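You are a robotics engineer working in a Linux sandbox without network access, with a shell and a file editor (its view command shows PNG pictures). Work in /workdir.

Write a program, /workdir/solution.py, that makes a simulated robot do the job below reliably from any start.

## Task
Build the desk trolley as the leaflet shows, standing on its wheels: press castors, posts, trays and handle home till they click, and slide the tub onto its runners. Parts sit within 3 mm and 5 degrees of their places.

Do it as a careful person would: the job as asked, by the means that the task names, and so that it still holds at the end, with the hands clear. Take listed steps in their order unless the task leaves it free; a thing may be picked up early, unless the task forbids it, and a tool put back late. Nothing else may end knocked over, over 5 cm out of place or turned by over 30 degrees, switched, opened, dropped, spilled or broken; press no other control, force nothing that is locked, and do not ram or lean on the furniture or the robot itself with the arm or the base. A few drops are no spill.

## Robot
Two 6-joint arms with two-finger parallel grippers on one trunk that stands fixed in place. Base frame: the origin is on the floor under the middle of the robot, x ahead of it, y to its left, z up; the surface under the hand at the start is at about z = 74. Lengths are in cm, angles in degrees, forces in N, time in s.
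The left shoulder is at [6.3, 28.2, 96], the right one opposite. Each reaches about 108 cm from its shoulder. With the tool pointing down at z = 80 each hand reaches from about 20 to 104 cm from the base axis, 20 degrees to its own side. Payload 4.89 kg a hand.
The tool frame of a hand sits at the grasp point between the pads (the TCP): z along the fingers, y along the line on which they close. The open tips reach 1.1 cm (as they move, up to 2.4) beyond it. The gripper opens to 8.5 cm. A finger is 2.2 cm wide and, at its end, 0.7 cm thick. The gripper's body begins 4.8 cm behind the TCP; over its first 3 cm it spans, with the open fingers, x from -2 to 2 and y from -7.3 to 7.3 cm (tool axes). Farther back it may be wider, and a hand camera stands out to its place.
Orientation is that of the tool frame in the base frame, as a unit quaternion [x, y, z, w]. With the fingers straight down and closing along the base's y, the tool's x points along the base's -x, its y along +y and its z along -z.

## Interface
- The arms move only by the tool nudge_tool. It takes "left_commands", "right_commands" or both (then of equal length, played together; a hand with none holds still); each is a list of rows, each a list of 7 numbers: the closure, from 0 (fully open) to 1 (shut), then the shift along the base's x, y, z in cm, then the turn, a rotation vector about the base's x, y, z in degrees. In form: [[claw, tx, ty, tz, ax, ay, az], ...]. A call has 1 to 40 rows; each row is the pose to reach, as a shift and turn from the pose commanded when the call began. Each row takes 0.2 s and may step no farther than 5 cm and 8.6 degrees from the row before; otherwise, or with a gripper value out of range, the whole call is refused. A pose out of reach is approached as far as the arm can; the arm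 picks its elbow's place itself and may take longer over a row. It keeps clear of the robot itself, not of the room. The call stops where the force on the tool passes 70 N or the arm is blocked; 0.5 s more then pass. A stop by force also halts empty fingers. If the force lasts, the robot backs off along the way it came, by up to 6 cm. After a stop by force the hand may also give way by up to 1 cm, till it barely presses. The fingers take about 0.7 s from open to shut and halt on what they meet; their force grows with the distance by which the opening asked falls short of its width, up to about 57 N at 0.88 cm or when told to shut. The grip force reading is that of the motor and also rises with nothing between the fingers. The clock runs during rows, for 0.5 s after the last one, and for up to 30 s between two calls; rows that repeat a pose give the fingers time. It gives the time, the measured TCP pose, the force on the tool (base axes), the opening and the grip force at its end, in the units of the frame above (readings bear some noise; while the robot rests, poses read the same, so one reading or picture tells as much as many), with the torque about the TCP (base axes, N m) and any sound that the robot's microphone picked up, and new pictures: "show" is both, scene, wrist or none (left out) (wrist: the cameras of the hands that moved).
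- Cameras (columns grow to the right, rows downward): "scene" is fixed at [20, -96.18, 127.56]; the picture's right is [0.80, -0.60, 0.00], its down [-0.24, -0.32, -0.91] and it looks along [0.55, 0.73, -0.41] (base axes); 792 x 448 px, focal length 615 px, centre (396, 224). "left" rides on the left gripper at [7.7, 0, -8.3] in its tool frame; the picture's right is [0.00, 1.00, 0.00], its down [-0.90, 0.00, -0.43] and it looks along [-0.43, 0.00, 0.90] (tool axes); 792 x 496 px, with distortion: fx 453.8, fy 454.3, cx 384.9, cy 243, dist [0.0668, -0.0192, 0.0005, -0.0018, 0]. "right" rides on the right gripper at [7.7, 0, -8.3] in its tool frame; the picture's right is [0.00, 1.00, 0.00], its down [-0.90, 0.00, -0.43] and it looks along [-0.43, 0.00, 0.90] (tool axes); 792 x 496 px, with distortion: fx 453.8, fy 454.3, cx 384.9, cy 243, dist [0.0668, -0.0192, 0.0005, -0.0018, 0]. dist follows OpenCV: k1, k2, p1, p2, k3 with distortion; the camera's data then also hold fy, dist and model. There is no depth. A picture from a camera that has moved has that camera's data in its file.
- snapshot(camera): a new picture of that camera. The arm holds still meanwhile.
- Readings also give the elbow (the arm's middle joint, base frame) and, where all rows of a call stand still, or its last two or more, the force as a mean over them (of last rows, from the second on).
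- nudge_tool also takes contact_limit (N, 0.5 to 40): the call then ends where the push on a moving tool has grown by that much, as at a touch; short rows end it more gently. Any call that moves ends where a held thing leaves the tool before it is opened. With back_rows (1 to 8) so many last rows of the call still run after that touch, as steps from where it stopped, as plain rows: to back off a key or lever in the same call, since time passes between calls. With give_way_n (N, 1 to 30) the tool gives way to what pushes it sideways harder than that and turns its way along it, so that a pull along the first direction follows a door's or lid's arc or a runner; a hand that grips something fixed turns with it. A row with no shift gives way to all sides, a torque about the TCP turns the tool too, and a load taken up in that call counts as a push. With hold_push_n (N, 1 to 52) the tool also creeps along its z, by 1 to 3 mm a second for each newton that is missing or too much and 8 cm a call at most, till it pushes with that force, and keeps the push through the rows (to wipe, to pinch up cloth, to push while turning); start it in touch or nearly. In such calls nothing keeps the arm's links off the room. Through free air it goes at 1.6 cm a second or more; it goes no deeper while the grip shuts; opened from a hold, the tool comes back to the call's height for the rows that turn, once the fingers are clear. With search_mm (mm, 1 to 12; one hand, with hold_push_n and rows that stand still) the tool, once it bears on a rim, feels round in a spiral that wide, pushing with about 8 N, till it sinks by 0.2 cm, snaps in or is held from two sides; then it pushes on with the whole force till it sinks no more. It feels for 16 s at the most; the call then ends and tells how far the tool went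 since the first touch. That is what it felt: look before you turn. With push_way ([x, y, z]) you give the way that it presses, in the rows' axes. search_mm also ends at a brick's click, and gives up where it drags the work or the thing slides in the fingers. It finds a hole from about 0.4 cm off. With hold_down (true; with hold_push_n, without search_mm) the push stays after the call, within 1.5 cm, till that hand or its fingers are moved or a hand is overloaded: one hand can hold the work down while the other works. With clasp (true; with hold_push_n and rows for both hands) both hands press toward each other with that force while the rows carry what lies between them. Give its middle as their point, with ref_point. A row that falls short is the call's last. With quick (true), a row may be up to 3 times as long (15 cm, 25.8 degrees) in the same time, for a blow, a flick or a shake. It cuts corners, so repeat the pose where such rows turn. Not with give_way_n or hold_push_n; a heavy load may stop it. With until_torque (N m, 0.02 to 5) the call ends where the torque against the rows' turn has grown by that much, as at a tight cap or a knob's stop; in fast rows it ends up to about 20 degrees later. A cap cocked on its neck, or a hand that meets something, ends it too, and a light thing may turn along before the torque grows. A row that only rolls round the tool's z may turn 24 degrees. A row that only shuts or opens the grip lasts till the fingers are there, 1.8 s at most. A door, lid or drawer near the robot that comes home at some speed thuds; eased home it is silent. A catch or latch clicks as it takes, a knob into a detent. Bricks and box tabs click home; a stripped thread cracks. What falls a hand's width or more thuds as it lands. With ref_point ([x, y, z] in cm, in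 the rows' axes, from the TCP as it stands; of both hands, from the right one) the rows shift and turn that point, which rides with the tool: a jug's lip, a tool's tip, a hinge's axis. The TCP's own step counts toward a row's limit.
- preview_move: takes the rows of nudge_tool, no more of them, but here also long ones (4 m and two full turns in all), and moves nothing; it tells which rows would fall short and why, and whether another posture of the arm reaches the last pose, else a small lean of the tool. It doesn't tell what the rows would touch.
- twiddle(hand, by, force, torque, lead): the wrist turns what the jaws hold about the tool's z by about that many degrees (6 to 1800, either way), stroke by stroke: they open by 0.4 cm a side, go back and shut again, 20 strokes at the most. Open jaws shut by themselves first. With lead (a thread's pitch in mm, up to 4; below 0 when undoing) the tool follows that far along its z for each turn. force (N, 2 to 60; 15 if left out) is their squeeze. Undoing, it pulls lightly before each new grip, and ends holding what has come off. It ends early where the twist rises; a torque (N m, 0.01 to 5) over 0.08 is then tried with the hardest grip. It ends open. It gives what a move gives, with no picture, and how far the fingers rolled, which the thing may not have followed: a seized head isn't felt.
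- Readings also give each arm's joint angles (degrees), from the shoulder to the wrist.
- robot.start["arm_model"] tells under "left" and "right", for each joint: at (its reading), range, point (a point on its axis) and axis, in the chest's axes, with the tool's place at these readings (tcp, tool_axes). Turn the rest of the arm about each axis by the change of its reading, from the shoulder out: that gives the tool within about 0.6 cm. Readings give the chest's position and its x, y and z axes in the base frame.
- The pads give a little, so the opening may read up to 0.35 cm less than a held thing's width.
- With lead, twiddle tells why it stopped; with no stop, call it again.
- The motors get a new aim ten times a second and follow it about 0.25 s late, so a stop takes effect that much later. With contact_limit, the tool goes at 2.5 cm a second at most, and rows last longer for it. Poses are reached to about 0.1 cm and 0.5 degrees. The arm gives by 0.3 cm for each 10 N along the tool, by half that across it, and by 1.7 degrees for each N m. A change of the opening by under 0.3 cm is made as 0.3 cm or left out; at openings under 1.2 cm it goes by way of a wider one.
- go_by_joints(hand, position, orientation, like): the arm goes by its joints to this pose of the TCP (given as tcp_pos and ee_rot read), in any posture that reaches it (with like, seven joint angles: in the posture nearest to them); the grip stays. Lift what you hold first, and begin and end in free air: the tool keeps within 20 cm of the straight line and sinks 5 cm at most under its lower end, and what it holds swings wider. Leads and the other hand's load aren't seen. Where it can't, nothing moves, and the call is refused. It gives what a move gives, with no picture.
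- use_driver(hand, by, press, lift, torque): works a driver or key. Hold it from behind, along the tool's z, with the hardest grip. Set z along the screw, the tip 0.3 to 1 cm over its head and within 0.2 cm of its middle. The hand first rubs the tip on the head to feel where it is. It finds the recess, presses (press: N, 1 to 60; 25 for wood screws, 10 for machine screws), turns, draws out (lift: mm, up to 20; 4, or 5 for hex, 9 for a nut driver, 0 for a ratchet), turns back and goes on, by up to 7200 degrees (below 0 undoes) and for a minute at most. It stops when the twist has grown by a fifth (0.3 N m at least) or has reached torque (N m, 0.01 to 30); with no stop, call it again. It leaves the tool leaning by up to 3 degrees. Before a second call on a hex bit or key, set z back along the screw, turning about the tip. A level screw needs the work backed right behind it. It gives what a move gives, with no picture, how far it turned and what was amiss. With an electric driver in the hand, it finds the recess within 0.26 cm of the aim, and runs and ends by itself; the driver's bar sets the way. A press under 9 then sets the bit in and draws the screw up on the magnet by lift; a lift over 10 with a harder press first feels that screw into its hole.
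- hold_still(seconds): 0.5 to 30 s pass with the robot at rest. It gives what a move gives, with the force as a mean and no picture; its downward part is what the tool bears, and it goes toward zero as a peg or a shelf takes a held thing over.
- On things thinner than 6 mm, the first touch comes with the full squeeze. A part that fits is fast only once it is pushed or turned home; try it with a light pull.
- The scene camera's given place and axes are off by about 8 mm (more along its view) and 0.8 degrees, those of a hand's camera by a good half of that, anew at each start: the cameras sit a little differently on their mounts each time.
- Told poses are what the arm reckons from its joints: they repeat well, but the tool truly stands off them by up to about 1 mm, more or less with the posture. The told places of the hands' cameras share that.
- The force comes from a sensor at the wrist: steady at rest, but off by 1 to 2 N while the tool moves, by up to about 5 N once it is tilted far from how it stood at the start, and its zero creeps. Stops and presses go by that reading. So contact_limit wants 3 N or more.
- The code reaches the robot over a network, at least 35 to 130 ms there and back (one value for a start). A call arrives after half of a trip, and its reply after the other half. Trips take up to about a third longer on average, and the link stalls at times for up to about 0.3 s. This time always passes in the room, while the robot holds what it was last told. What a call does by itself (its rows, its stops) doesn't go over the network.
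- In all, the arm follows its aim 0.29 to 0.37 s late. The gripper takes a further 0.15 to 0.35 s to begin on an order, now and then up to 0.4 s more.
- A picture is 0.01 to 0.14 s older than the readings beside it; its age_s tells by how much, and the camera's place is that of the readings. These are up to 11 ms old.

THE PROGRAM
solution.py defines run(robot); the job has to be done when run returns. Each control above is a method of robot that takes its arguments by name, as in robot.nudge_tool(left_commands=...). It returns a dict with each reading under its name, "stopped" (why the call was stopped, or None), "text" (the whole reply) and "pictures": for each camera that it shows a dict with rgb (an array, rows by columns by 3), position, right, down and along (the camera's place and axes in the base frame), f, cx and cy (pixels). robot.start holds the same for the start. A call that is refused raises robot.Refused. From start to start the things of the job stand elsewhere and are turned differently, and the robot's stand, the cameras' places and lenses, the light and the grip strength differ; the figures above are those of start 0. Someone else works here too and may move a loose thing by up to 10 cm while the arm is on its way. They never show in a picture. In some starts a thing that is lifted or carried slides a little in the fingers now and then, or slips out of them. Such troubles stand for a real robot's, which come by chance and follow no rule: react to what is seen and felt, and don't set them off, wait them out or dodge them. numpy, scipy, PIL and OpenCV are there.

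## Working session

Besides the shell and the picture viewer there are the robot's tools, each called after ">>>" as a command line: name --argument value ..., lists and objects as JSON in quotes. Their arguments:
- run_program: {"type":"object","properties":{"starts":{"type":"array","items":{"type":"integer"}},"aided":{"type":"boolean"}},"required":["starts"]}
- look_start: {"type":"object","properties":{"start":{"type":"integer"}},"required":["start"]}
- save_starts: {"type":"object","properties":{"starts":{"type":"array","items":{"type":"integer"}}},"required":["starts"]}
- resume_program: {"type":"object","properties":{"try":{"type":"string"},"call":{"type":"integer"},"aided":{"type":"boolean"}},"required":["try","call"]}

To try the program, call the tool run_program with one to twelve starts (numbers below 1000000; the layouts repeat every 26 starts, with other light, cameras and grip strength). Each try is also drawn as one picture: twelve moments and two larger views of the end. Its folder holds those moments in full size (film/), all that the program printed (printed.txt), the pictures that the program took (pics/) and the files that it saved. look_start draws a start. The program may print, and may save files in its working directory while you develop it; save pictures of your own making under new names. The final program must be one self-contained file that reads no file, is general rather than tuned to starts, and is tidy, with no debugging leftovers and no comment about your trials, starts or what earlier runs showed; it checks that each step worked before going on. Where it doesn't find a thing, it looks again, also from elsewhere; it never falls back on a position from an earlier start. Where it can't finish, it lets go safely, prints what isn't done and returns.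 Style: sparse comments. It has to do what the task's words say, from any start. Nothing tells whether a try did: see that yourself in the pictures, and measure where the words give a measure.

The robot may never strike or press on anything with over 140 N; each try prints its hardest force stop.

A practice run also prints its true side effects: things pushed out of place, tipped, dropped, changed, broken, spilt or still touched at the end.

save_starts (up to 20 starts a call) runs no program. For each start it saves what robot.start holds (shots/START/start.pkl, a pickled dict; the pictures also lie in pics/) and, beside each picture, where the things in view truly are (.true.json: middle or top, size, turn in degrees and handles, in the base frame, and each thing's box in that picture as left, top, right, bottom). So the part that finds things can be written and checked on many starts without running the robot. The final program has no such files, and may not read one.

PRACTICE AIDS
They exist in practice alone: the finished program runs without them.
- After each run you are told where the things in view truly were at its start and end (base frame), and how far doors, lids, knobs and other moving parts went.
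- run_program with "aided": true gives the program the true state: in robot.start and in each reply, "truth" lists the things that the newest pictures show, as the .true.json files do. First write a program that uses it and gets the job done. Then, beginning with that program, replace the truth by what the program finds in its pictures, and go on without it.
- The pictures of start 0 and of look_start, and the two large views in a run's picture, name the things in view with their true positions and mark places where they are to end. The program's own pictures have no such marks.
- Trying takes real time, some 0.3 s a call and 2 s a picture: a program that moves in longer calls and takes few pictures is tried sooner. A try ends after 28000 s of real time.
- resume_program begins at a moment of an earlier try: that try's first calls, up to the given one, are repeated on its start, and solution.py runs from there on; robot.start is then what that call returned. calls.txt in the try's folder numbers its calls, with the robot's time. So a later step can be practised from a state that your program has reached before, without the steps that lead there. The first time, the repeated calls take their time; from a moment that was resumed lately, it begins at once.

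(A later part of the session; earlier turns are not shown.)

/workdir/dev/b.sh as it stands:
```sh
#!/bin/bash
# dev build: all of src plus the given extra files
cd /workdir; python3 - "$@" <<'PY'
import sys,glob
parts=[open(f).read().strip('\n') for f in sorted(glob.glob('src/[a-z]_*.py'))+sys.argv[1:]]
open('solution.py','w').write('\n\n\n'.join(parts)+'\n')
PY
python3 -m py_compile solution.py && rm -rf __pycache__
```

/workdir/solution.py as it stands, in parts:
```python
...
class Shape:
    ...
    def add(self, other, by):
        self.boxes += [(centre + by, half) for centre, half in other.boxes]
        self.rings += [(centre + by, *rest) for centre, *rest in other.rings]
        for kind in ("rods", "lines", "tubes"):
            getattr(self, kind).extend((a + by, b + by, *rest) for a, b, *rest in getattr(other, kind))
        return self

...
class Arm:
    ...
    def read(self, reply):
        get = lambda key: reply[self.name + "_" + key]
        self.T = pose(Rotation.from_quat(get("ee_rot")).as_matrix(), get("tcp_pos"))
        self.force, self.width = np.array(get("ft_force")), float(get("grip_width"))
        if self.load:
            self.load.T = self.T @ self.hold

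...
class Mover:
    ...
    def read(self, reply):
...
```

>>> run_program --starts '[350,351,352,353,354,355,356,357,358,359,360,361]'

```text
start 350: the program ran to its end; ended at 1581 s after 869 calls; force stops 0; side effects: none; picture: runs/070_start350/film.png
truly, at the start (base frame, cm): desk trolley base middle [81.5, -6.5, 75.3], turned -90.0 degrees; small hanging tub middle [74.6, -45.2, 75.8], turned -126.0 degrees; small castor middle [64.9, -16.2, 74.7], turned -66.0 degrees; small castor middle [84.0, -25.5, 74.7], turned 87.0 degrees; small castor middle [69.1, -12.3, 74.7], turned -101.0 degrees; small castor middle [69.3, 0.0, 74.7], turned 154.0 degrees; short post middle [71.5, 32.9, 79.5], turned -86.0 degrees; short post middle [71.8, 27.9, 79.5], turned -86.0 degrees; short post middle [72.1, 22.9, 79.5], turned -86.0 degrees; short post middle [72.5, 17.9, 79.5], turned -86.0 degrees; desk trolley shelf middle [90.1, 19.1, 75.3], turned -86.0 degrees; desk trolley top middle [97.8, -36.0, 75.8], turned 77.0 degrees; small push handle middle [70.9, 8.8, 78.3], turned -89.0 degrees; short post middle [76.9, 33.2, 79.5], turned -86.0 degrees; short post middle [77.2, 28.2, 79.5], turned -86.0 degrees; short post middle [77.5, 23.2, 79.5], turned -86.0 degrees
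truly, at the end (base frame, cm): desk trolley base middle [80.3, -5.9, 80.4], turned 91.0 degrees; small hanging tub middle [80.3, -5.8, 97.0], turned 91.0 degrees; small castor middle [74.9, -15.2, 78.2], turned -139.0 degrees; small castor middle [86.3, -14.9, 78.2], turned -40.0 degrees; small castor middle [74.4, 3.2, 78.2], turned 140.0 degrees; short post middle [74.4, 3.2, 95.5], turned -24.0 degrees; short post middle [86.3, -14.9, 95.5], turned -159.0 degrees; short post middle [74.4, 3.2, 85.4], turned -129.0 degrees; short post middle [74.9, -15.2, 85.4], turned 55.0 degrees; desk trolley shelf middle [80.3, -5.9, 90.5], turned -88.0 degrees; desk trolley top middle [80.3, -5.9, 100.1], turned -88.0 degrees; small push handle middle [80.6, -16.3, 104.4], turned -88.0 degrees; short post middle [74.9, -15.2, 95.5], turned -40.0 degrees; short post middle [85.8, 3.5, 85.4], turned -22.0 degrees; short post middle [86.3, -14.9, 85.4], turned 34.0 degrees; castor block middle [69.5, -27.0, 74.8], turned -90.0 degrees
truly, parts that move: small castor hood turns from 0 (shut) to 360 (open) degrees: 0 at the start, -155.9 to 98.1 on the way, -33.7 at the end; small castor wheel turns from 0 (shut) to 360 (open) degrees: -1 at the start, -1 to 93.5 on the way, 66.5 at the end; small castor hood turns from 0 (shut) to 360 (open) degrees: -11.6 at the start, -11.6 to -11.6 on the way, -11.6 at the end; small castor hood turns from 0 (shut) to 360 (open) degrees: 71.5 at the start, 71.5 to 71.5 on the way, 71.5 at the end; small castor hood turns from 0 (shut) to 360 (open) degrees: -28.2 at the start, -28.2 to -28.2 on the way, -28.2 at the end; small castor hood turns from 0 (shut) to 360 (open) degrees: -10.5 at the start, -10.5 to -10.5 on the way, -10.5 at the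 end; small castor hood turns from 0 (shut) to 360 (open) degrees: 72.6 at the start, 70.3 to 72.6 on the way, 70.3 at the end; small castor hood turns from 0 (shut) to 360 (open) degrees: -135.4 at the start, -138.3 to -135.4 on the way, -138.3 at the end
the fingers didn't get to the shelf
The trolley is built.

start 351: the program ran to its end; ended at 1315 s after 747 calls; force stops 0; side effects: none; picture: runs/070_start351/film.png
truly, at the start (base frame, cm): desk trolley base middle [86.5, -16.5, 75.3], turned -90.0 degrees; small hanging tub middle [73.9, -53.4, 75.8], turned -91.0 degrees; small castor middle [83.6, -32.2, 74.7], turned -125.0 degrees; small castor middle [69.0, -22.9, 74.7], turned -106.0 degrees; small castor middle [87.7, -31.6, 74.7], turned 74.0 degrees; short post middle [75.3, 24.0, 79.5], turned -103.0 degrees; short post middle [74.2, 19.2, 79.5], turned -103.0 degrees; short post middle [73.1, 14.3, 79.5], turned -103.0 degrees; short post middle [72.0, 9.4, 79.5], turned -103.0 degrees; desk trolley shelf middle [93.2, 19.5, 75.3], turned 93.0 degrees; desk trolley top middle [94.4, -55.3, 75.8], turned 88.0 degrees; small push handle middle [82.3, -0.9, 78.3], turned -89.0 degrees; short post middle [80.5, 22.8, 79.5], turned -103.0 degrees; short post middle [79.4, 18.0, 79.5], turned -103.0 degrees; short post middle [78.3, 13.1, 79.5], turned -103.0 degrees; short post middle [77.2, 8.2, 79.5], turned -103.0 degrees
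truly, at the end (base frame, cm): desk trolley base middle [83.7, -15.5, 80.4], turned 91.0 degrees; small hanging tub middle [83.6, -15.4, 97.0], turned -89.0 degrees; small castor middle [77.9, -6.3, 78.2], turned 131.0 degrees; short post middle [78.1, -24.7, 95.5], turned 108.0 degrees; short post middle [77.9, -6.3, 85.4], turned -73.0 degrees; short post middle [78.1, -24.7, 85.4], turned 124.0 degrees; desk trolley shelf middle [83.7, -15.5, 90.5], turned 91.0 degrees; desk trolley top middle [83.7, -15.5, 100.1], turned -89.0 degrees; small push handle middle [83.8, -25.9, 104.4], turned -89.0 degrees; short post middle [77.9, -6.3, 95.5], turned 138.0 degrees; short post middle [89.5, -24.6, 95.5], turned -39.0 degrees; short post middle [89.5, -24.6, 85.4], turned -27.0 degrees; castor block middle [74.5, -37.0, 74.8], turned -90.0 degrees
truly, parts that move: small castor hood turns from 0 (shut) to 360 (open) degrees: -0 at the start, -135.6 to 110.9 on the way, 92.3 at the end; small castor wheel turns from 0 (shut) to 360 (open) degrees: -1 at the start, -5.9 to 94.7 on the way, 71.7 at the end; small castor hood turns from 0 (shut) to 360 (open) degrees: 110.9 at the start, 110.9 to 110.9 on the way, 110.9 at the end; small castor hood turns from 0 (shut) to 360 (open) degrees: -109.9 at the start, -109.9 to -109.9 on the way, -109.9 at the end; small castor hood turns from 0 (shut) to 360 (open) degrees: -11.3 at the start, -11.3 to -11.3 on the way, -11.3 at the end; small castor hood turns from 0 (shut) to 360 (open) degrees: 109.2 at the start, 108.5 to 109.2 on the way, 108.5 at the end; small castor hood turns from 0 (shut) to 360 (open) degrees: 4.6 at the start, 4.6 to 5.6 on the way, 5.6 at the end; small castor hood turns from 0 (shut) to 360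 (open) degrees: 107.9 at the start, 104 to 107.9 on the way, 105.2 at the end
The trolley is built.

start 352: the program ran to its end; ended at 1525 s after 817 calls; force stops 0; side effects: none; picture: runs/070_start352/film.png
truly, at the start (base frame, cm): desk trolley base middle [86.5, -16.5, 75.3], turned -90.0 degrees; small hanging tub middle [87.2, -61.3, 75.8], turned -91.0 degrees; small castor middle [76.2, -23.2, 74.6], turned 9.0 degrees; small castor middle [72.9, -16.9, 74.7], turned -61.0 degrees; small castor middle [71.3, -8.1, 74.7], turned -116.0 degrees; small castor middle [74.5, -47.2, 74.6], turned 99.0 degrees; short post middle [70.8, 25.9, 79.5], turned -91.0 degrees; short post middle [70.8, 20.9, 79.5], turned -91.0 degrees; short post middle [70.7, 15.9, 79.5], turned -91.0 degrees; short post middle [70.6, 10.9, 79.5], turned -91.0 degrees; desk trolley shelf middle [101.6, 19.3, 75.3], turned -37.0 degrees; desk trolley top middle [93.7, -39.9, 75.8], turned 96.0 degrees; small push handle middle [100.7, -15.9, 75.7], turned 3.0 degrees; short post middle [76.2, 25.9, 79.5], turned -91.0 degrees; short post middle [76.2, 20.9, 79.5], turned -91.0 degrees; short post middle [76.1, 15.9, 79.5], turned -91.0 degrees
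truly, at the end (base frame, cm): desk trolley base middle [84.3, -13.9, 80.4], turned 90.0 degrees; small hanging tub middle [84.3, -13.9, 97.0], turned 90.0 degrees; small castor middle [78.6, -4.7, 78.2], turned 141.0 degrees; short post middle [78.6, -4.7, 95.5], turned -15.0 degrees; short post middle [78.6, -23.1, 95.5], turned 165.0 degrees; short post middle [78.6, -4.7, 85.4], turned -120.0 degrees; short post middle [78.6, -23.1, 85.4], turned 165.0 degrees; desk trolley shelf middle [84.3, -13.9, 90.5], turned -90.0 degrees; desk trolley top middle [84.3, -13.9, 100.1], turned 90.0 degrees; small push handle middle [84.3, -3.5, 104.4], turned 90.0 degrees; short post middle [90.0, -4.7, 95.5], turned -150.0 degrees; short post middle [90.0, -23.1, 95.5], turned -177.0 degrees; short post middle [90.0, -4.7, 85.4], turned 89.0 degrees; short post middle [90.0, -23.1, 85.4], turned 73.0 degrees; castor block middle [74.5, -37.0, 74.8], turned -90.0 degrees
truly, parts that move: small castor hood turns from 0 (shut) to 360 (open) degrees: 0.1 at the start, -133 to 97.8 on the way, -19.2 at the end; small castor wheel turns from 0 (shut) to 360 (open) degrees: -1 at the start, -24 to 19.2 on the way, 10.9 at the end; small castor hood turns from 0 (shut) to 360 (open) degrees: -21.2 at the start, -21.2 to -21.2 on the way, -21.2 at the end; small castor hood turns from 0 (shut) to 360 (open) degrees: -117 at the start, -117 to -117 on the way, -117 at the end; small castor hood turns from 0 (shut) to 360 (open) degrees: -125 at the start, -125.2 to -125 on the way, -125.2 at the end; small castor hood turns from 0 (shut) to 360 (open) degrees: 92.6 at the start, 91.9 to 92.6 on the way, 91.9 at the end; small castor hood turns from 0 (shut) to 360 (open) degrees: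 -127.2 at the start, -130.5 to -127.2 on the way, -130.5 at the end; small castor hood turns from 0 (shut) to 360 (open) degrees: 89.7 at the start, 87.8 to 89.7 on the way, 88.2 at the end
The trolley is built.

start 353: the program ran to its end; ended at 1454 s after 822 calls; force stops 0; side effects: none; picture: runs/070_start353/film.png
truly, at the start (base frame, cm): desk trolley base middle [81.5, -11.5, 75.3], turned -90.0 degrees; small hanging tub middle [70.2, -52.6, 75.8], turned -83.0 degrees; small castor middle [93.1, -15.7, 74.7], turned -114.0 degrees; small castor middle [91.1, -25.5, 74.7], turned 54.0 degrees; small castor middle [65.5, -9.8, 74.7], turned 95.0 degrees; small castor middle [69.1, -21.5, 74.6], turned -69.0 degrees; short post middle [66.1, 33.6, 79.5], turned -78.0 degrees; short post middle [67.1, 28.7, 79.5], turned -78.0 degrees; short post middle [68.2, 23.8, 79.5], turned -78.0 degrees; short post middle [69.3, 18.9, 79.5], turned -78.0 degrees; desk trolley shelf middle [96.5, 29.2, 75.3], turned 53.0 degrees; desk trolley top middle [91.8, -49.9, 75.8], turned -16.0 degrees; small push handle middle [63.8, 5.1, 75.7], turned -163.0 degrees; short post middle [71.4, 34.7, 79.5], turned -78.0 degrees; short post middle [72.4, 29.8, 79.5], turned -78.0 degrees; short post middle [73.5, 24.9, 79.5], turned -78.0 degrees
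truly, at the end (base frame, cm): desk trolley base middle [78.7, -11.4, 80.4], turned 90.0 degrees; small castor middle [72.9, -2.3, 78.2], turned 128.0 degrees; small castor middle [73.1, -20.7, 78.2], turned -148.0 degrees; short post middle [84.3, -2.2, 85.4], turned -1.0 degrees; desk trolley shelf middle [78.7, -11.4, 90.5], turned 91.0 degrees; desk trolley top middle [78.7, -11.4, 100.1], turned -89.0 degrees; small push handle middle [78.8, -21.9, 104.4], turned -89.0 degrees; short post middle [72.9, -2.3, 95.5], turned -18.0 degrees; short post middle [72.9, -2.3, 85.4], turned 57.0 degrees; short post middle [73.1, -20.7, 85.4], turned 162.0 degrees; castor block middle [69.5, -32.0, 74.8], turned -90.0 degrees; post block middle [70.3, 26.8, 74.9], turned -78.0 degrees
The trolley is built.

start 354: the program ran to its end; ended at 1558 s after 833 calls; force stops 0; side effects: none; picture: runs/070_start354/film.png
truly, at the start (base frame, cm): desk trolley base middle [81.5, -11.5, 75.3], turned -90.0 degrees; small hanging tub middle [70.8, -52.1, 75.8], turned -101.0 degrees; small castor middle [69.5, -15.7, 74.7], turned 103.0 degrees; small castor middle [69.1, -4.8, 74.7], turned 105.0 degrees; small castor middle [62.0, -38.4, 74.7], turned -87.0 degrees; small castor middle [98.6, -12.6, 74.7], turned 139.0 degrees; short post middle [69.0, 30.2, 79.5], turned -82.0 degrees; short post middle [69.6, 25.2, 79.5], turned -82.0 degrees; short post middle [70.3, 20.3, 79.5], turned -82.0 degrees; short post middle [71.0, 15.3, 79.5], turned -82.0 degrees; desk trolley shelf middle [94.6, 28.6, 75.3], turned 22.0 degrees; desk trolley top middle [91.3, -46.0, 75.8], turned 112.0 degrees; small push handle middle [78.4, 4.7, 78.3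], turned -86.0 degrees; short post middle [74.3, 30.9, 79.5], turned -82.0 degrees; short post middle [75.0, 25.9, 79.5], turned -82.0 degrees; short post middle [75.7, 21.0, 79.5], turned -82.0 degrees
truly, at the end (base frame, cm): desk trolley base middle [79.0, -11.5, 80.4], turned 88.0 degrees; small hanging tub middle [79.0, -11.5, 97.0], turned -92.0 degrees; small castor middle [73.6, -2.1, 78.2], turned 126.0 degrees; small castor middle [73.0, -20.5, 78.2], turned -144.0 degrees; short post middle [73.6, -2.1, 95.5], turned 52.0 degrees; short post middle [73.0, -20.5, 95.5], turned -130.0 degrees; short post middle [73.6, -2.1, 85.4], turned -69.0 degrees; short post middle [73.0, -20.5, 85.4], turned -86.0 degrees; desk trolley shelf middle [79.0, -11.5, 90.5], turned 88.0 degrees; desk trolley top middle [79.0, -11.5, 100.1], turned -92.0 degrees; small push handle middle [78.7, -21.9, 104.4], turned -92.0 degrees; short post middle [85.0, -2.5, 95.5], turned -128.0 degrees; short post middle [84.4, -20.9, 95.5], turned 154.0 degrees; short post middle [85.0, -2.5, 85.4], turned 156.0 degrees; short post middle [84.4, -20.9, 85.4], turned -55.0 degrees; castor block middle [69.5, -32.0, 74.8], turned -90.0 degrees
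the tub is not where it was
The trolley is built.

start 355: the program ran to its end; ended at 1435 s after 779 calls; force stops 0; side effects: none; picture: runs/070_start355/film.png
truly, at the start (base frame, cm): desk trolley base middle [86.5, -1.5, 75.3], turned -90.0 degrees; small hanging tub middle [73.9, -50.7, 75.8], turned -167.0 degrees; small castor middle [75.7, -3.7, 74.7], turned -77.0 degrees; small castor middle [77.5, -33.6, 74.7], turned -139.0 degrees; small castor middle [65.1, -23.4, 74.6], turned 19.0 degrees; small castor middle [70.1, 0.1, 74.7], turned -80.0 degrees; short post middle [71.2, 42.9, 79.5], turned -96.0 degrees; short post middle [70.7, 37.9, 79.5], turned -96.0 degrees; short post middle [70.2, 32.9, 79.5], turned -96.0 degrees; short post middle [69.7, 28.0, 79.5], turned -96.0 degrees; desk trolley shelf middle [98.2, 36.1, 75.3], turned 68.0 degrees; desk trolley top middle [95.1, -29.7, 75.8], turned -22.0 degrees; small push handle middle [101.7, 9.6, 75.7], turned -22.0 degrees; short post middle [76.6, 42.3, 79.5], turned -96.0 degrees; short post middle [76.1, 37.4, 79.5], turned -96.0 degrees; short post middle [75.6, 32.4, 79.5], turned -96.0 degrees
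truly, at the end (base frame, cm): desk trolley base middle [84.0, -1.1, 80.4], turned 91.0 degrees; small hanging tub middle [83.9, -1.0, 97.0], turned 91.0 degrees; small castor middle [78.1, 8.0, 78.2], turned 137.0 degrees; small castor middle [78.4, -10.4, 78.2], turned -132.0 degrees; short post middle [78.1, 8.0, 95.5], turned 116.0 degrees; short post middle [89.5, 8.2, 95.5], turned -51.0 degrees; short post middle [78.1, 8.0, 85.4], turned -124.0 degrees; short post middle [89.8, -10.2, 85.4], turned -21.0 degrees; desk trolley shelf middle [84.0, -1.1, 90.5], turned 91.0 degrees; desk trolley top middle [84.0, -1.1, 100.1], turned -89.0 degrees; short post middle [78.4, -10.4, 95.5], turned -20.0 degrees; short post middle [78.4, -10.4, 85.4], turned -97.0 degrees; short post middle [89.5, 8.2, 85.4], turned -49.0 degrees; post block middle [73.2, 35.1, 74.9], turned -96.0 degrees
The trolley is built.

start 356: the program ran to its end; ended at 1538 s after 808 calls; force stops 0; side effects: none; picture: runs/070_start356/film.png
truly, at the start (base frame, cm): desk trolley base middle [81.5, -11.5, 75.3], turned -90.0 degrees; small hanging tub middle [73.2, -50.0, 75.8], turned -88.0 degrees; small castor middle [79.3, -33.7, 74.7], turned -97.0 degrees; small castor middle [65.5, -13.0, 74.7], turned 63.0 degrees; small castor middle [63.9, -6.4, 74.7], turned 16.0 degrees; small castor middle [68.5, -20.6, 74.7], turned 92.0 degrees; short post middle [67.1, 28.2, 79.5], turned -100.0 degrees; short post middle [66.3, 23.2, 79.5], turned -100.0 degrees; short post middle [65.5, 18.3, 79.5], turned -100.0 degrees; short post middle [64.6, 13.4, 79.5], turned -100.0 degrees; desk trolley shelf middle [92.6, 24.6, 75.3], turned -149.0 degrees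; desk trolley top middle [92.0, -49.7, 75.8], turned 79.0 degrees; small push handle middle [96.7, -10.6, 75.7], turned -163.0 degrees; short post middle [72.5, 27.3, 79.5], turned -100.0 degrees; short post middle [71.6, 22.3, 79.5], turned -100.0 degrees; short post middle [70.8, 17.4, 79.5], turned -100.0 degrees
truly, at the end (base frame, cm): desk trolley base middle [78.9, -10.5, 80.4], turned 91.0 degrees; small hanging tub middle [78.8, -10.6, 97.0], turned -89.0 degrees; small castor middle [73.4, -19.8, 78.2], turned -140.0 degrees; small castor middle [73.0, -1.4, 78.2], turned 136.0 degrees; short post middle [73.0, -1.4, 95.5], turned -98.0 degrees; short post middle [73.0, -1.4, 85.4], turned 22.0 degrees; short post middle [73.4, -19.8, 85.4], turned 129.0 degrees; desk trolley shelf middle [78.9, -10.5, 90.5], turned -89.0 degrees; desk trolley top middle [78.9, -10.5, 100.1], turned -89.0 degrees; small push handle middle [79.1, -20.9, 104.4], turned -89.0 degrees; castor block middle [69.5, -32.0, 74.8], turned -90.0 degrees; post block middle [68.5, 20.3, 74.9], turned -100.0 degrees
The trolley is built.

start 357: the program ran to its end; ended at 1546 s after 817 calls; force stops 0; side effects: none; picture: runs/070_start357/film.png
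truly, at the start (base frame, cm): desk trolley base middle [81.5, -11.5, 75.3], turned -90.0 degrees; small hanging tub middle [69.4, -57.5, 75.8], turned 13.0 degrees; small castor middle [71.4, -46.4, 74.6], turned -30.0 degrees; small castor middle [63.0, -42.7, 74.7], turned 131.0 degrees; small castor middle [85.7, -31.9, 74.7], turned 105.0 degrees; small castor middle [69.3, -19.8, 74.7], turned -113.0 degrees; short post middle [67.7, 27.1, 79.5], turned -91.0 degrees; short post middle [67.6, 22.1, 79.5], turned -91.0 degrees; short post middle [67.5, 17.1, 79.5], turned -91.0 degrees; short post middle [67.4, 12.1, 79.5], turned -91.0 degrees; desk trolley shelf middle [97.8, 22.6, 75.3], turned 90.0 degrees; desk trolley top middle [87.8, -46.1, 75.8], turned 93.0 degrees; small push handle middle [83.9, 4.1, 75.7], turned -92.0 degrees; short post middle [73.1, 27.0, 79.5], turned -91.0 degrees; short post middle [73.0, 22.0, 79.5], turned -91.0 degrees; short post middle [72.9, 17.0, 79.5], turned -91.0 degrees
truly, at the end (base frame, cm): desk trolley base middle [79.5, -13.3, 80.4], turned 82.0 degrees; small hanging tub middle [79.6, -13.2, 97.0], turned 82.0 degrees; small castor middle [72.6, -21.6, 78.2], turned -144.0 degrees; small castor middle [75.1, -3.4, 78.2], turned 127.0 degrees; short post middle [75.1, -3.4, 95.5], turned 173.0 degrees; short post middle [86.4, -4.9, 95.5], turned -8.0 degrees; short post middle [75.1, -3.4, 85.4], turned -159.0 degrees; desk trolley shelf middle [79.5, -13.3, 90.5], turned 82.0 degrees; desk trolley top middle [79.5, -13.3, 100.1], turned -98.0 degrees; small push handle middle [78.0, -23.6, 104.4], turned -98.0 degrees; short post middle [72.5, -21.6, 95.5], turned 4.0 degrees; short post middle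 [83.8, -23.2, 95.5], turned 22.0 degrees; short post middle [72.6, -21.6, 85.4], turned 6.0 degrees; short post middle [83.8, -23.2, 85.4], turned 37.0 degrees; castor block middle [69.5, -32.0, 74.8], turned -90.0 degrees
truly, parts that move: small castor wheel turns from 0 (shut) to 360 (open) degrees: -0.8 at the start, -20.2 to 78.8 on the way, 71.5 at the end; small castor hood turns from 0 (shut) to 360 (open) degrees: 0 at the start, -108.1 to 107.2 on the way, -40.3 at the end; small castor hood turns from 0 (shut) to 360 (open) degrees: -97.3 at the start, -97.3 to -97.3 on the way, -97.3 at the end; small castor hood turns from 0 (shut) to 360 (open) degrees: 99.9 at the start, 99.9 to 99.9 on the way, 99.9 at the end; small castor hood turns from 0 (shut) to 360 (open) degrees: -96.5 at the start, -97.9 to -96.5 on the way, -97.9 at the end; small castor hood turns from 0 (shut) to 360 (open) degrees: 99.5 at the start, 99.5 to 99.5 on the way, 99.5 at the end; small castor hood turns from 0 (shut) to 360 (open) degrees: 97 at the start, 96.7 to 98.1 on the way, 98.1 at the end; small castor hood turns from 0 (shut) to 360 (open) degrees: -98.9 at the start, -98.9 to -98.9 on the way, -98.9 at the end
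The trolley is built.

start 358: the program ran to its end; ended at 1451 s after 778 calls; force stops 0; side effects: none; picture: runs/070_start358/film.png
truly, at the start (base frame, cm): desk trolley base middle [76.5, -11.5, 75.3], turned -90.0 degrees; small hanging tub middle [66.3, -52.5, 75.8], turned 91.0 degrees; small castor middle [59.5, -41.2, 74.7], turned -6.0 degrees; small castor middle [65.8, -12.7, 74.7], turned -162.0 degrees; small castor middle [59.8, -15.7, 74.7], turned 167.0 degrees; small castor middle [69.3, -41.3, 74.7], turned 175.0 degrees; short post middle [59.6, 27.4, 79.5], turned -84.0 degrees; short post middle [60.1, 22.4, 79.5], turned -84.0 degrees; short post middle [60.6, 17.4, 79.5], turned -84.0 degrees; short post middle [61.1, 12.5, 79.5], turned -84.0 degrees; desk trolley shelf middle [91.8, 31.9, 75.3], turned -159.0 degrees; desk trolley top middle [88.8, -51.1, 75.8], turned -13.0 degrees; small push handle middle [85.5, 12.0, 75.7], turned -56.0 degrees; short post middle [65.0, 27.9, 79.5], turned -84.0 degrees; short post middle [65.5, 22.9, 79.5], turned -84.0 degrees; short post middle [66.0, 18.0, 79.5], turned -84.0 degrees
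truly, at the end (base frame, cm): desk trolley base middle [74.0, -11.6, 80.4], turned 91.0 degrees; small hanging tub middle [73.9, -11.4, 97.0], turned 91.0 degrees; small castor middle [68.1, -2.5, 78.2], turned 130.0 degrees; small castor middle [68.5, -20.9, 78.2], turned -136.0 degrees; short post middle [68.1, -2.5, 95.5], turned -170.0 degrees; short post middle [68.5, -20.9, 95.5], turned 96.0 degrees; short post middle [68.1, -2.5, 85.4], turned 130.0 degrees; short post middle [68.5, -20.9, 85.4], turned -145.0 degrees; desk trolley shelf middle [74.0, -11.6, 90.5], turned -89.0 degrees; desk trolley top middle [74.0, -11.6, 100.1], turned -89.0 degrees; small push handle middle [74.2, -22.0, 104.4], turned -89.0 degrees; short post middle [79.9, -20.6, 95.5], turned 126.0 degrees; short post middle [79.9, -20.6, 85.4], turned -23.0 degrees; castor block middle [64.5, -32.0, 74.8], turned -90.0 degrees; post block middle [63.1, 20.2, 74.9], turned -84.0 degrees; small castor hood middle [68.1, -20.3, 76.2], turned to 99.6 degrees (shut 0.0, open 360.0)
truly, parts that move: small castor hood turns from 0 (shut) to 360 (open) degrees: 99.6 at the start, 99.6 to 99.6 on the way, 99.6 at the end
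The trolley is built.

start 359: the program ran to its end; ended at 1517 s after 790 calls; force stops 0; side effects: none; picture: runs/070_start359/film.png
truly, at the start (base frame, cm): desk trolley base middle [86.5, -21.5, 75.3], turned -90.0 degrees; small hanging tub middle [78.6, -57.2, 75.8], turned 92.0 degrees; small castor middle [84.0, -43.9, 74.7], turned 122.0 degrees; small castor middle [97.5, -13.9, 74.7], turned -35.0 degrees; small castor middle [88.1, -39.6, 74.7], turned -134.0 degrees; small castor middle [68.7, -20.1, 74.7], turned 91.0 degrees; short post middle [74.6, 20.9, 79.5], turned -95.0 degrees; short post middle [74.2, 15.9, 79.5], turned -95.0 degrees; short post middle [73.8, 11.0, 79.5], turned -95.0 degrees; short post middle [73.3, 6.0, 79.5], turned -95.0 degrees; desk trolley shelf middle [91.6, 15.0, 75.3], turned -92.0 degrees; desk trolley top middle [101.5, -51.2, 75.8], turned -64.0 degrees; small push handle middle [86.5, -5.7, 75.9], turned 96.0 degrees; short post middle [80.0, 20.5, 79.5], turned -95.0 degrees; short post middle [79.6, 15.5, 79.5], turned -95.0 degrees; short post middle [79.1, 10.5, 79.5], turned -95.0 degrees
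truly, at the end (base frame, cm): desk trolley base middle [84.3, -21.2, 80.4], turned 92.0 degrees; small hanging tub middle [84.4, -21.2, 97.0], turned 92.0 degrees; small castor middle [78.4, -12.2, 78.2], turned 142.0 degrees; short post middle [78.3, -12.2, 95.5], turned -46.0 degrees; short post middle [78.9, -30.6, 95.5], turned 71.0 degrees; short post middle [78.4, -12.2, 85.4], turned -152.0 degrees; short post middle [78.9, -30.6, 85.4], turned -17.0 degrees; desk trolley shelf middle [84.3, -21.2, 90.5], turned -88.0 degrees; desk trolley top middle [84.3, -21.2, 100.1], turned -88.0 degrees; small push handle middle [84.6, -31.6, 104.4], turned -88.0 degrees; short post middle [90.3, -30.3, 95.5], turned 161.0 degrees; short post middle [90.3, -30.3, 85.4], turned -125.0 degrees; castor block middle [74.5, -42.0, 74.8], turned -90.0 degrees
The trolley is built.

start 360: the program ran to its end; ended at 1426 s after 805 calls; force stops 0; side effects: none; picture: runs/070_start360/film.png
truly, at the start (base frame, cm): desk trolley base middle [76.5, -16.5, 75.3], turned -90.0 degrees; small hanging tub middle [66.3, -62.2, 75.8], turned -152.0 degrees; small castor middle [62.6, -23.1, 74.7], turned 59.0 degrees; small castor middle [61.0, -27.6, 74.7], turned -142.0 degrees; small castor middle [57.3, -47.7, 74.7], turned -103.0 degrees; small castor middle [58.2, -1.4, 74.7], turned -70.0 degrees; short post middle [62.6, 28.5, 79.5], turned -89.0 degrees; short post middle [62.7, 23.5, 79.5], turned -89.0 degrees; short post middle [62.7, 18.5, 79.5], turned -89.0 degrees; short post middle [62.8, 13.5, 79.5], turned -89.0 degrees; desk trolley shelf middle [85.6, 21.6, 75.3], turned 117.0 degrees; desk trolley top middle [91.8, -54.3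, 75.8], turned 83.0 degrees; small push handle middle [76.1, -0.9, 78.3], turned -86.0 degrees; short post middle [68.0, 28.6, 79.5], turned -89.0 degrees; short post middle [68.1, 23.6, 79.5], turned -89.0 degrees; short post middle [68.1, 18.6, 79.5], turned -89.0 degrees
truly, at the end (base frame, cm): desk trolley base middle [74.0, -15.7, 80.4], turned 93.0 degrees; small castor middle [68.8, -25.2, 78.2], turned -139.0 degrees; small castor middle [67.8, -6.8, 78.2], turned 133.0 degrees; short post middle [67.8, -6.8, 85.4], turned 151.0 degrees; short post middle [68.8, -25.2, 85.4], turned 3.0 degrees; desk trolley shelf middle [74.0, -15.7, 90.5], turned -87.0 degrees; desk trolley top middle [74.0, -15.7, 100.1], turned -87.0 degrees; small push handle middle [74.5, -26.0, 104.4], turned -87.0 degrees; short post middle [80.1, -24.5, 95.5], turned -56.0 degrees; short post middle [80.2, -24.5, 85.4], turned 151.0 degrees; castor block middle [64.6, -37.1, 74.8], turned -90.0 degrees; small castor hood middle [68.1, -24.9, 76.2], turned to 65.0 degrees (shut 0.0, open 360.0); small castor wheel middle [68.0, -24.8, 75.5], turned to 47.5 degrees (shut 0.0, open 360.0); post block middle [65.4, 21.1, 74.9], turned -89.0 degrees
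truly, parts that move: small castor wheel turns from 0 (shut) to 360 (open) degrees: -1 at the start, -9.3 to 86.1 on the way, 47.5 at the end; small castor hood turns from 0 (shut) to 360 (open) degrees: 0 at the start, -85.9 to 91.6 on the way, 65 at the end; small castor hood turns from 0 (shut) to 360 (open) degrees: 89.7 at the start, 89.7 to 89.7 on the way, 89.7 at the end; small castor hood turns from 0 (shut) to 360 (open) degrees: -9.1 at the start, -9.1 to -9.1 on the way, -9.1 at the end; small castor hood turns from 0 (shut) to 360 (open) degrees: 84.5 at the start, 82.2 to 84.8 on the way, 82.2 at the end; small castor hood turns from 0 (shut) to 360 (open) degrees: -7.3 at the start, -7.3 to -6.4 on the way, -6.4 at the end; small castor hood turns from 0 (shut) to 360 (open) degrees: -3.3 at the start, -3.3 to -0.9 on the way, -1.3 at the end; small castor hood turns from 0 (shut) to 360 (open) degrees: -78.7 at the start, -79.3 to -78.7 on the way, -79.3 at the end
The trolley is built.

start 361: the program ran to its end; ended at 1487 s after 830 calls; force stops 0; side effects: none; picture: runs/070_start361/film.png
truly, at the start (base frame, cm): desk trolley base middle [86.5, -21.5, 75.3], turned -90.0 degrees; small hanging tub middle [88.9, -67.5, 75.8], turned -9.0 degrees; small castor middle [89.3, -37.2, 74.7], turned -61.0 degrees; small castor middle [71.0, -22.7, 74.7], turned 36.0 degrees; small castor middle [98.1, -36.1, 74.7], turned -30.0 degrees; short post middle [76.6, 17.6, 79.5], turned -88.0 degrees; short post middle [76.8, 12.6, 79.5], turned -88.0 degrees; short post middle [76.9, 7.6, 79.5], turned -88.0 degrees; short post middle [77.0, 2.6, 79.5], turned -88.0 degrees; desk trolley shelf middle [98.5, 17.3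, 75.3], turned 77.0 degrees; desk trolley top middle [109.0, -49.5, 75.8], turned -89.0 degrees; small push handle middle [100.8, -15.7, 75.7], turned -151.0 degrees; short post middle [82.0, 17.8, 79.5], turned -88.0 degrees; short post middle [82.2, 12.8, 79.5], turned -88.0 degrees; short post middle [82.3, 7.8, 79.5], turned -88.0 degrees; short post middle [82.4, 2.8, 79.5], turned -88.0 degrees
truly, at the end (base frame, cm): desk trolley base middle [83.5, -20.8, 80.4], turned 90.0 degrees; small hanging tub middle [83.4, -20.7, 97.0], turned 90.0 degrees; small castor middle [77.7, -11.6, 78.2], turned 142.0 degrees; short post middle [77.7, -11.6, 95.5], turned -17.0 degrees; short post middle [77.8, -30.0, 95.5], turned -87.0 degrees; short post middle [77.7, -11.6, 85.4], turned -164.0 degrees; short post middle [77.8, -30.0, 85.4], turned 18.0 degrees; desk trolley shelf middle [83.5, -20.8, 90.5], turned 90.0 degrees; desk trolley top middle [83.5, -20.8, 100.1], turned -90.0 degrees; small push handle middle [83.5, -31.2, 104.4], turned -90.0 degrees; short post middle [89.1, -11.5, 95.5], turned -41.0 degrees; short post middle [89.1, -11.5, 85.4], turned -165.0 degrees; short post middle [89.2, -29.9, 85.4], turned -165.0 degrees; castor block middle [74.5, -42.0, 74.8], turned -90.0 degrees
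truly, parts that move: small castor wheel turns from 0 (shut) to 360 (open) degrees: -1 at the start, -1.4 to 107.6 on the way, 12.3 at the end; small castor hood turns from 0 (shut) to 360 (open) degrees: 0 at the start, -117.9 to 114.5 on the way, 20.4 at the end; small castor hood turns from 0 (shut) to 360 (open) degrees: 15.7 at the start, 15.7 to 15.7 on the way, 15.7 at the end; small castor hood turns from 0 (shut) to 360 (open) degrees: 109.6 at the start, 109.6 to 109.6 on the way, 109.6 at the end; small castor hood turns from 0 (shut) to 360 (open) degrees: 21.9 at the start, 21.9 to 22 on the way, 22 at the end; small castor hood turns from 0 (shut) to 360 (open) degrees: 112.2 at the start, 110.6 to 115.2 on the way, 110.6 at the end; small castor hood turns from 0 (shut) to 360 (open) degrees: 26.2 at the start, 26.2 to 26.6 on the way, 26.6 at the end; small castor hood turns from 0 (shut) to 360 (open) degrees: 116.3 at the start, 116.3 to 116.9 on the way, 116.6 at the end
the shelf slipped out of the fingers
The trolley is built.
```

```bash
cd /workdir; ls runs | tail -13; rm -rf tmp/src_070; cp -r src tmp/src_070; for r in runs/070_*; do echo "$r: $(grep -c 'heard: snap' $r/log.txt) snaps; $(grep 'locate_tub' $r/log.txt | tail -1 | cut -d'>' -f2 | cut -c1-40); $(grep '!!' $r/log.txt | cut -d']' -f2 | cut -c1-70 | tr '\n' ';')"; done; ls runs/070_start353 runs/070_start353/film | head -40
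```

```text
069_start349
070_start350
070_start351
070_start352
070_start353
070_start354
070_start355
070_start356
070_start357
070_start358
070_start359
070_start360
070_start361
runs/070_start350: 15 snaps;  (-0.11 -0.01 0.01 y-0.1 t0.1) base(80.3;  !! approach the fingers didn't get to the shelf pics [72;
runs/070_start351: 15 snaps;  (0.02 -0.03 0.01 y0.1 t0.1) base(83.70 ; 
runs/070_start352: 15 snaps;  (-0.02 -0.04 -0.00 y-0.2 t0.1) base(84.; 
runs/070_start353: 15 snaps;  (-0.06 -0.05 0.01 y-0.1 t0.1) base(78.7; 
runs/070_start354: 15 snaps;  (-0.01 0.03 -0.00 y0.3 t0.1) base(78.97;  !! approach the tub is not where it was pics [113;
runs/070_start355: 15 snaps;  (-0.10 -0.03 -0.01 y0.1 t0.1) base(83.9; 
runs/070_start356: 15 snaps;  (-0.07 0.16 -0.03 y-0.1 t0.1) base(78.8; 
runs/070_start357: 15 snaps;  (-0.08 0.06 0.04 y0.2 t0.1) base(79.49 ; 
runs/070_start358: 15 snaps;  (-0.15 -0.05 0.03 y-0.0 t0.1) base(73.9; 
runs/070_start359: 15 snaps;  (0.02 0.04 0.05 y0.0 t0.1) base(84.39 -; 
runs/070_start360: 15 snaps;  (-0.01 0.02 0.01 y-0.2 t0.1) base(73.96; 
runs/070_start361: 15 snaps;  (-0.04 -0.07 0.02 y0.6 t0.0) base(83.35;  !! insert the shelf slipped out of the fingers pics [71;
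runs/070_start353:
calls.txt
film
film.png
log.txt
pics
pics.bin
pics.pkl
printed.txt
solution.py
states.pkl

runs/070_start353/film:
00_0s.png
01_36s.png
02_76s.png
03_170s.png
04_242s.png
05_343s.png
06_476s.png
07_653s.png
08_858s.png
09_1064s.png
10_1243s.png
11_1454s.png
```

```bash
cd /workdir; cat > tmp/ends.py <<'E'
import sys,glob,cv2,numpy as np
ims=[]
for r in sorted(glob.glob('/workdir/runs/%s_start*'%sys.argv[1])):
    im=cv2.imread(sorted(glob.glob(r+'/film/*.png'))[-1]); im=cv2.resize(im,(528,299)); cv2.putText(im,r[-3:],(4,20),0,0.7,(0,0,255),2); ims.append(im)
while len(ims)%3: ims.append(ims[0]*0)
cv2.imwrite('/workdir/tmp/a.png',np.vstack([np.hstack(ims[i:i+3]) for i in range(0,len(ims),3)]))
E
python3 tmp/ends.py 070
```

```text
(no output)
```

View /workdir/tmp/a.png

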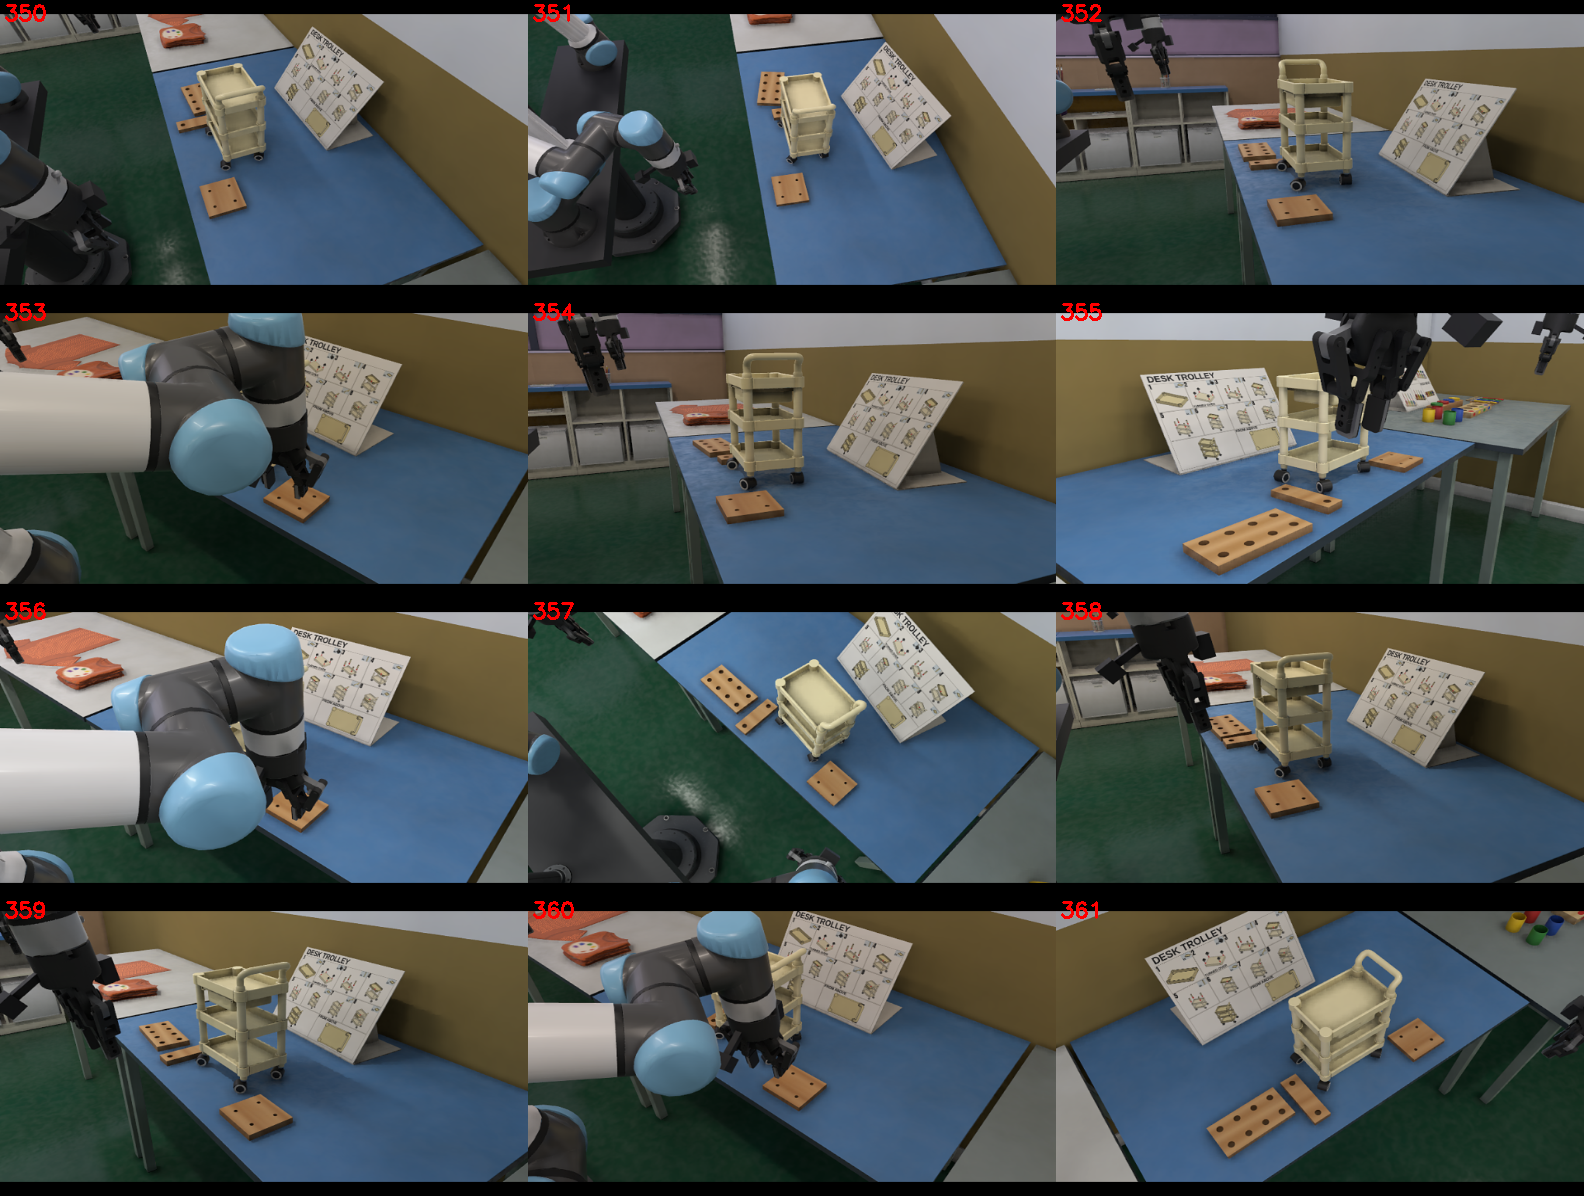

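```bash
cd /workdir; dev/b.sh; python3 - <<'E'
import ast,re,collections
src=open('solution.py').read(); t=ast.parse(src)
words=collections.Counter(re.findall(r'[A-Za-z_]\w*',src))
names=set()
for n in ast.walk(t):
    if isinstance(n,(ast.FunctionDef,ast.ClassDef)): names.add(n.name)
    elif isinstance(n,ast.Name) and isinstance(n.ctx,ast.Store): names.add(n.id)
    elif isinstance(n,ast.Attribute) and isinstance(n.ctx,ast.Store): names.add(n.attr)
    elif isinstance(n,ast.alias): names.add(n.asname or n.name)
    elif isinstance(n,ast.arg): names.add(n.arg)
print('once:',sorted(k for k in names if words[k]==1))
for f in ast.walk(t):
    if isinstance(f,ast.FunctionDef):
        st={n.id for n in ast.walk(f) if isinstance(n,ast.Name) and isinstance(n.ctx,ast.Store)}|{a.arg for a in f.args.args}
        ld={n.id for n in ast.walk(f) if isinstance(n,ast.Name) and isinstance(n.ctx,ast.Load)}
        if st-ld-{'_','self'}: print('unused in',f.name,st-ld-{'_','self'})
L=src.split('\n'); print(len(L), [ (k,sum(len(l)>k for l in L)) for k in (100,110,120,130)])
print([ (i+1,l.strip()[:90]) for i,l in enumerate(L) if '#' in l and '---' not in l])
E
python3 -c "import pyflakes" ; python3 -c "import black"; python3 -c "import pycodestyle"; cat src/a_geom.py | sed -n 30,200p
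```

```text
once: ['on_plane']
2710 [(100, 248), (110, 123), (120, 48), (130, 6)]
[(2112, 'if fits[0].score < 0.55 and thing.name != "castor":  # it may have swung far between the p'), (2473, 'for _ in range(2):  # held by its thin rim, the tub sags slowly till it comes to rest')]
    return v / np.maximum(np.linalg.norm(v, axis=-1, keepdims=True), 1e-12)


def turn(axis, degrees):
    return cv2.Rodrigues(unit(axis) * np.radians(degrees))[0]


def turn_vector(R):
    return np.degrees(Rotation.from_matrix(R).as_rotvec())


def angle(a, b):
    return np.degrees(np.arccos(np.clip(unit(a) @ unit(b), -1, 1)))


def heading(v):
    return np.degrees(np.arctan2(v[1], v[0]))


def wrap(degrees, period=360):
    return (degrees + period / 2) % period - period / 2


def pose(R=None, p=(0, 0, 0)):
    T = np.eye(4)
    T[:3, 3] = p
    if R is not None:
        T[:3, :3] = R
    return T


def flat(x, y, z, yaw):
    return pose(turn(Z, yaw), (x, y, z))


def inv(T):
    return pose(T[:3, :3].T, -T[:3, :3].T @ T[:3, 3])


def apply(T, P):
    return np.asarray(P, float) @ T[:3, :3].T + T[:3, 3]


def shifted(T, d):
    return pose(T[:3, :3], T[:3, 3] + d)


def swung(T, R, about):
    return pose(R @ T[:3, :3], R @ (T[:3, 3] - about) + about)


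def frame(z, y):
    """Axes with the given z, and y as near as can be to the given one."""
    z = unit(z)
    x = unit(np.cross(y, z))
    return np.column_stack([x, np.cross(z, x), z])


def across(axis):
    return frame(axis, X if abs(unit(axis)[0]) < 0.8 else Y)


def align(a, b):
    """The least turn that takes direction a to b."""
    axis = np.cross(unit(a), unit(b))
    return turn(axis if np.linalg.norm(axis) > 1e-9 else across(a)[:, 0], angle(a, b))


def apart(A, B):
    cos = (np.trace(A[:3, :3].T @ B[:3, :3]) - 1) / 2
    return np.linalg.norm(A[:3, 3] - B[:3, 3]), np.degrees(np.arccos(np.clip(cos, -1, 1)))


def distinct(poses, most, far, bent):
    """The first poses that are shifted or turned from each other by more than so much."""
    chosen = []
    for T in poses:
        if all((np.array(apart(T, other)) > (far, bent)).any() for other in chosen):
            chosen.append(T)
        if len(chosen) >= most:
            break
    return chosen


def straight(A, B, step):
    """Poses from after A up to B."""
    far, bent = apart(A, B)
    swing = np.radians(turn_vector(B[:3, :3] @ A[:3, :3].T))
    n = int(max(1, np.ceil(far / step), np.ceil(bent / 3)))
    return [pose(cv2.Rodrigues(t * swing)[0] @ A[:3, :3], A[:3, 3] + t * (B[:3, 3] - A[:3, 3])) for t in np.arange(1, n + 1) / n]Traceback (most recent call last):
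  File "<string>", line 1, in <module>
    import pyflakes
ModuleNotFoundError: No module named 'pyflakes'
Traceback (most recent call last):
  File "<string>", line 1, in <module>
    import black
ModuleNotFoundError: No module named 'black'
Traceback (most recent call last):
  File "<string>", line 1, in <module>
    import pycodestyle
ModuleNotFoundError: No module named 'pycodestyle'
```

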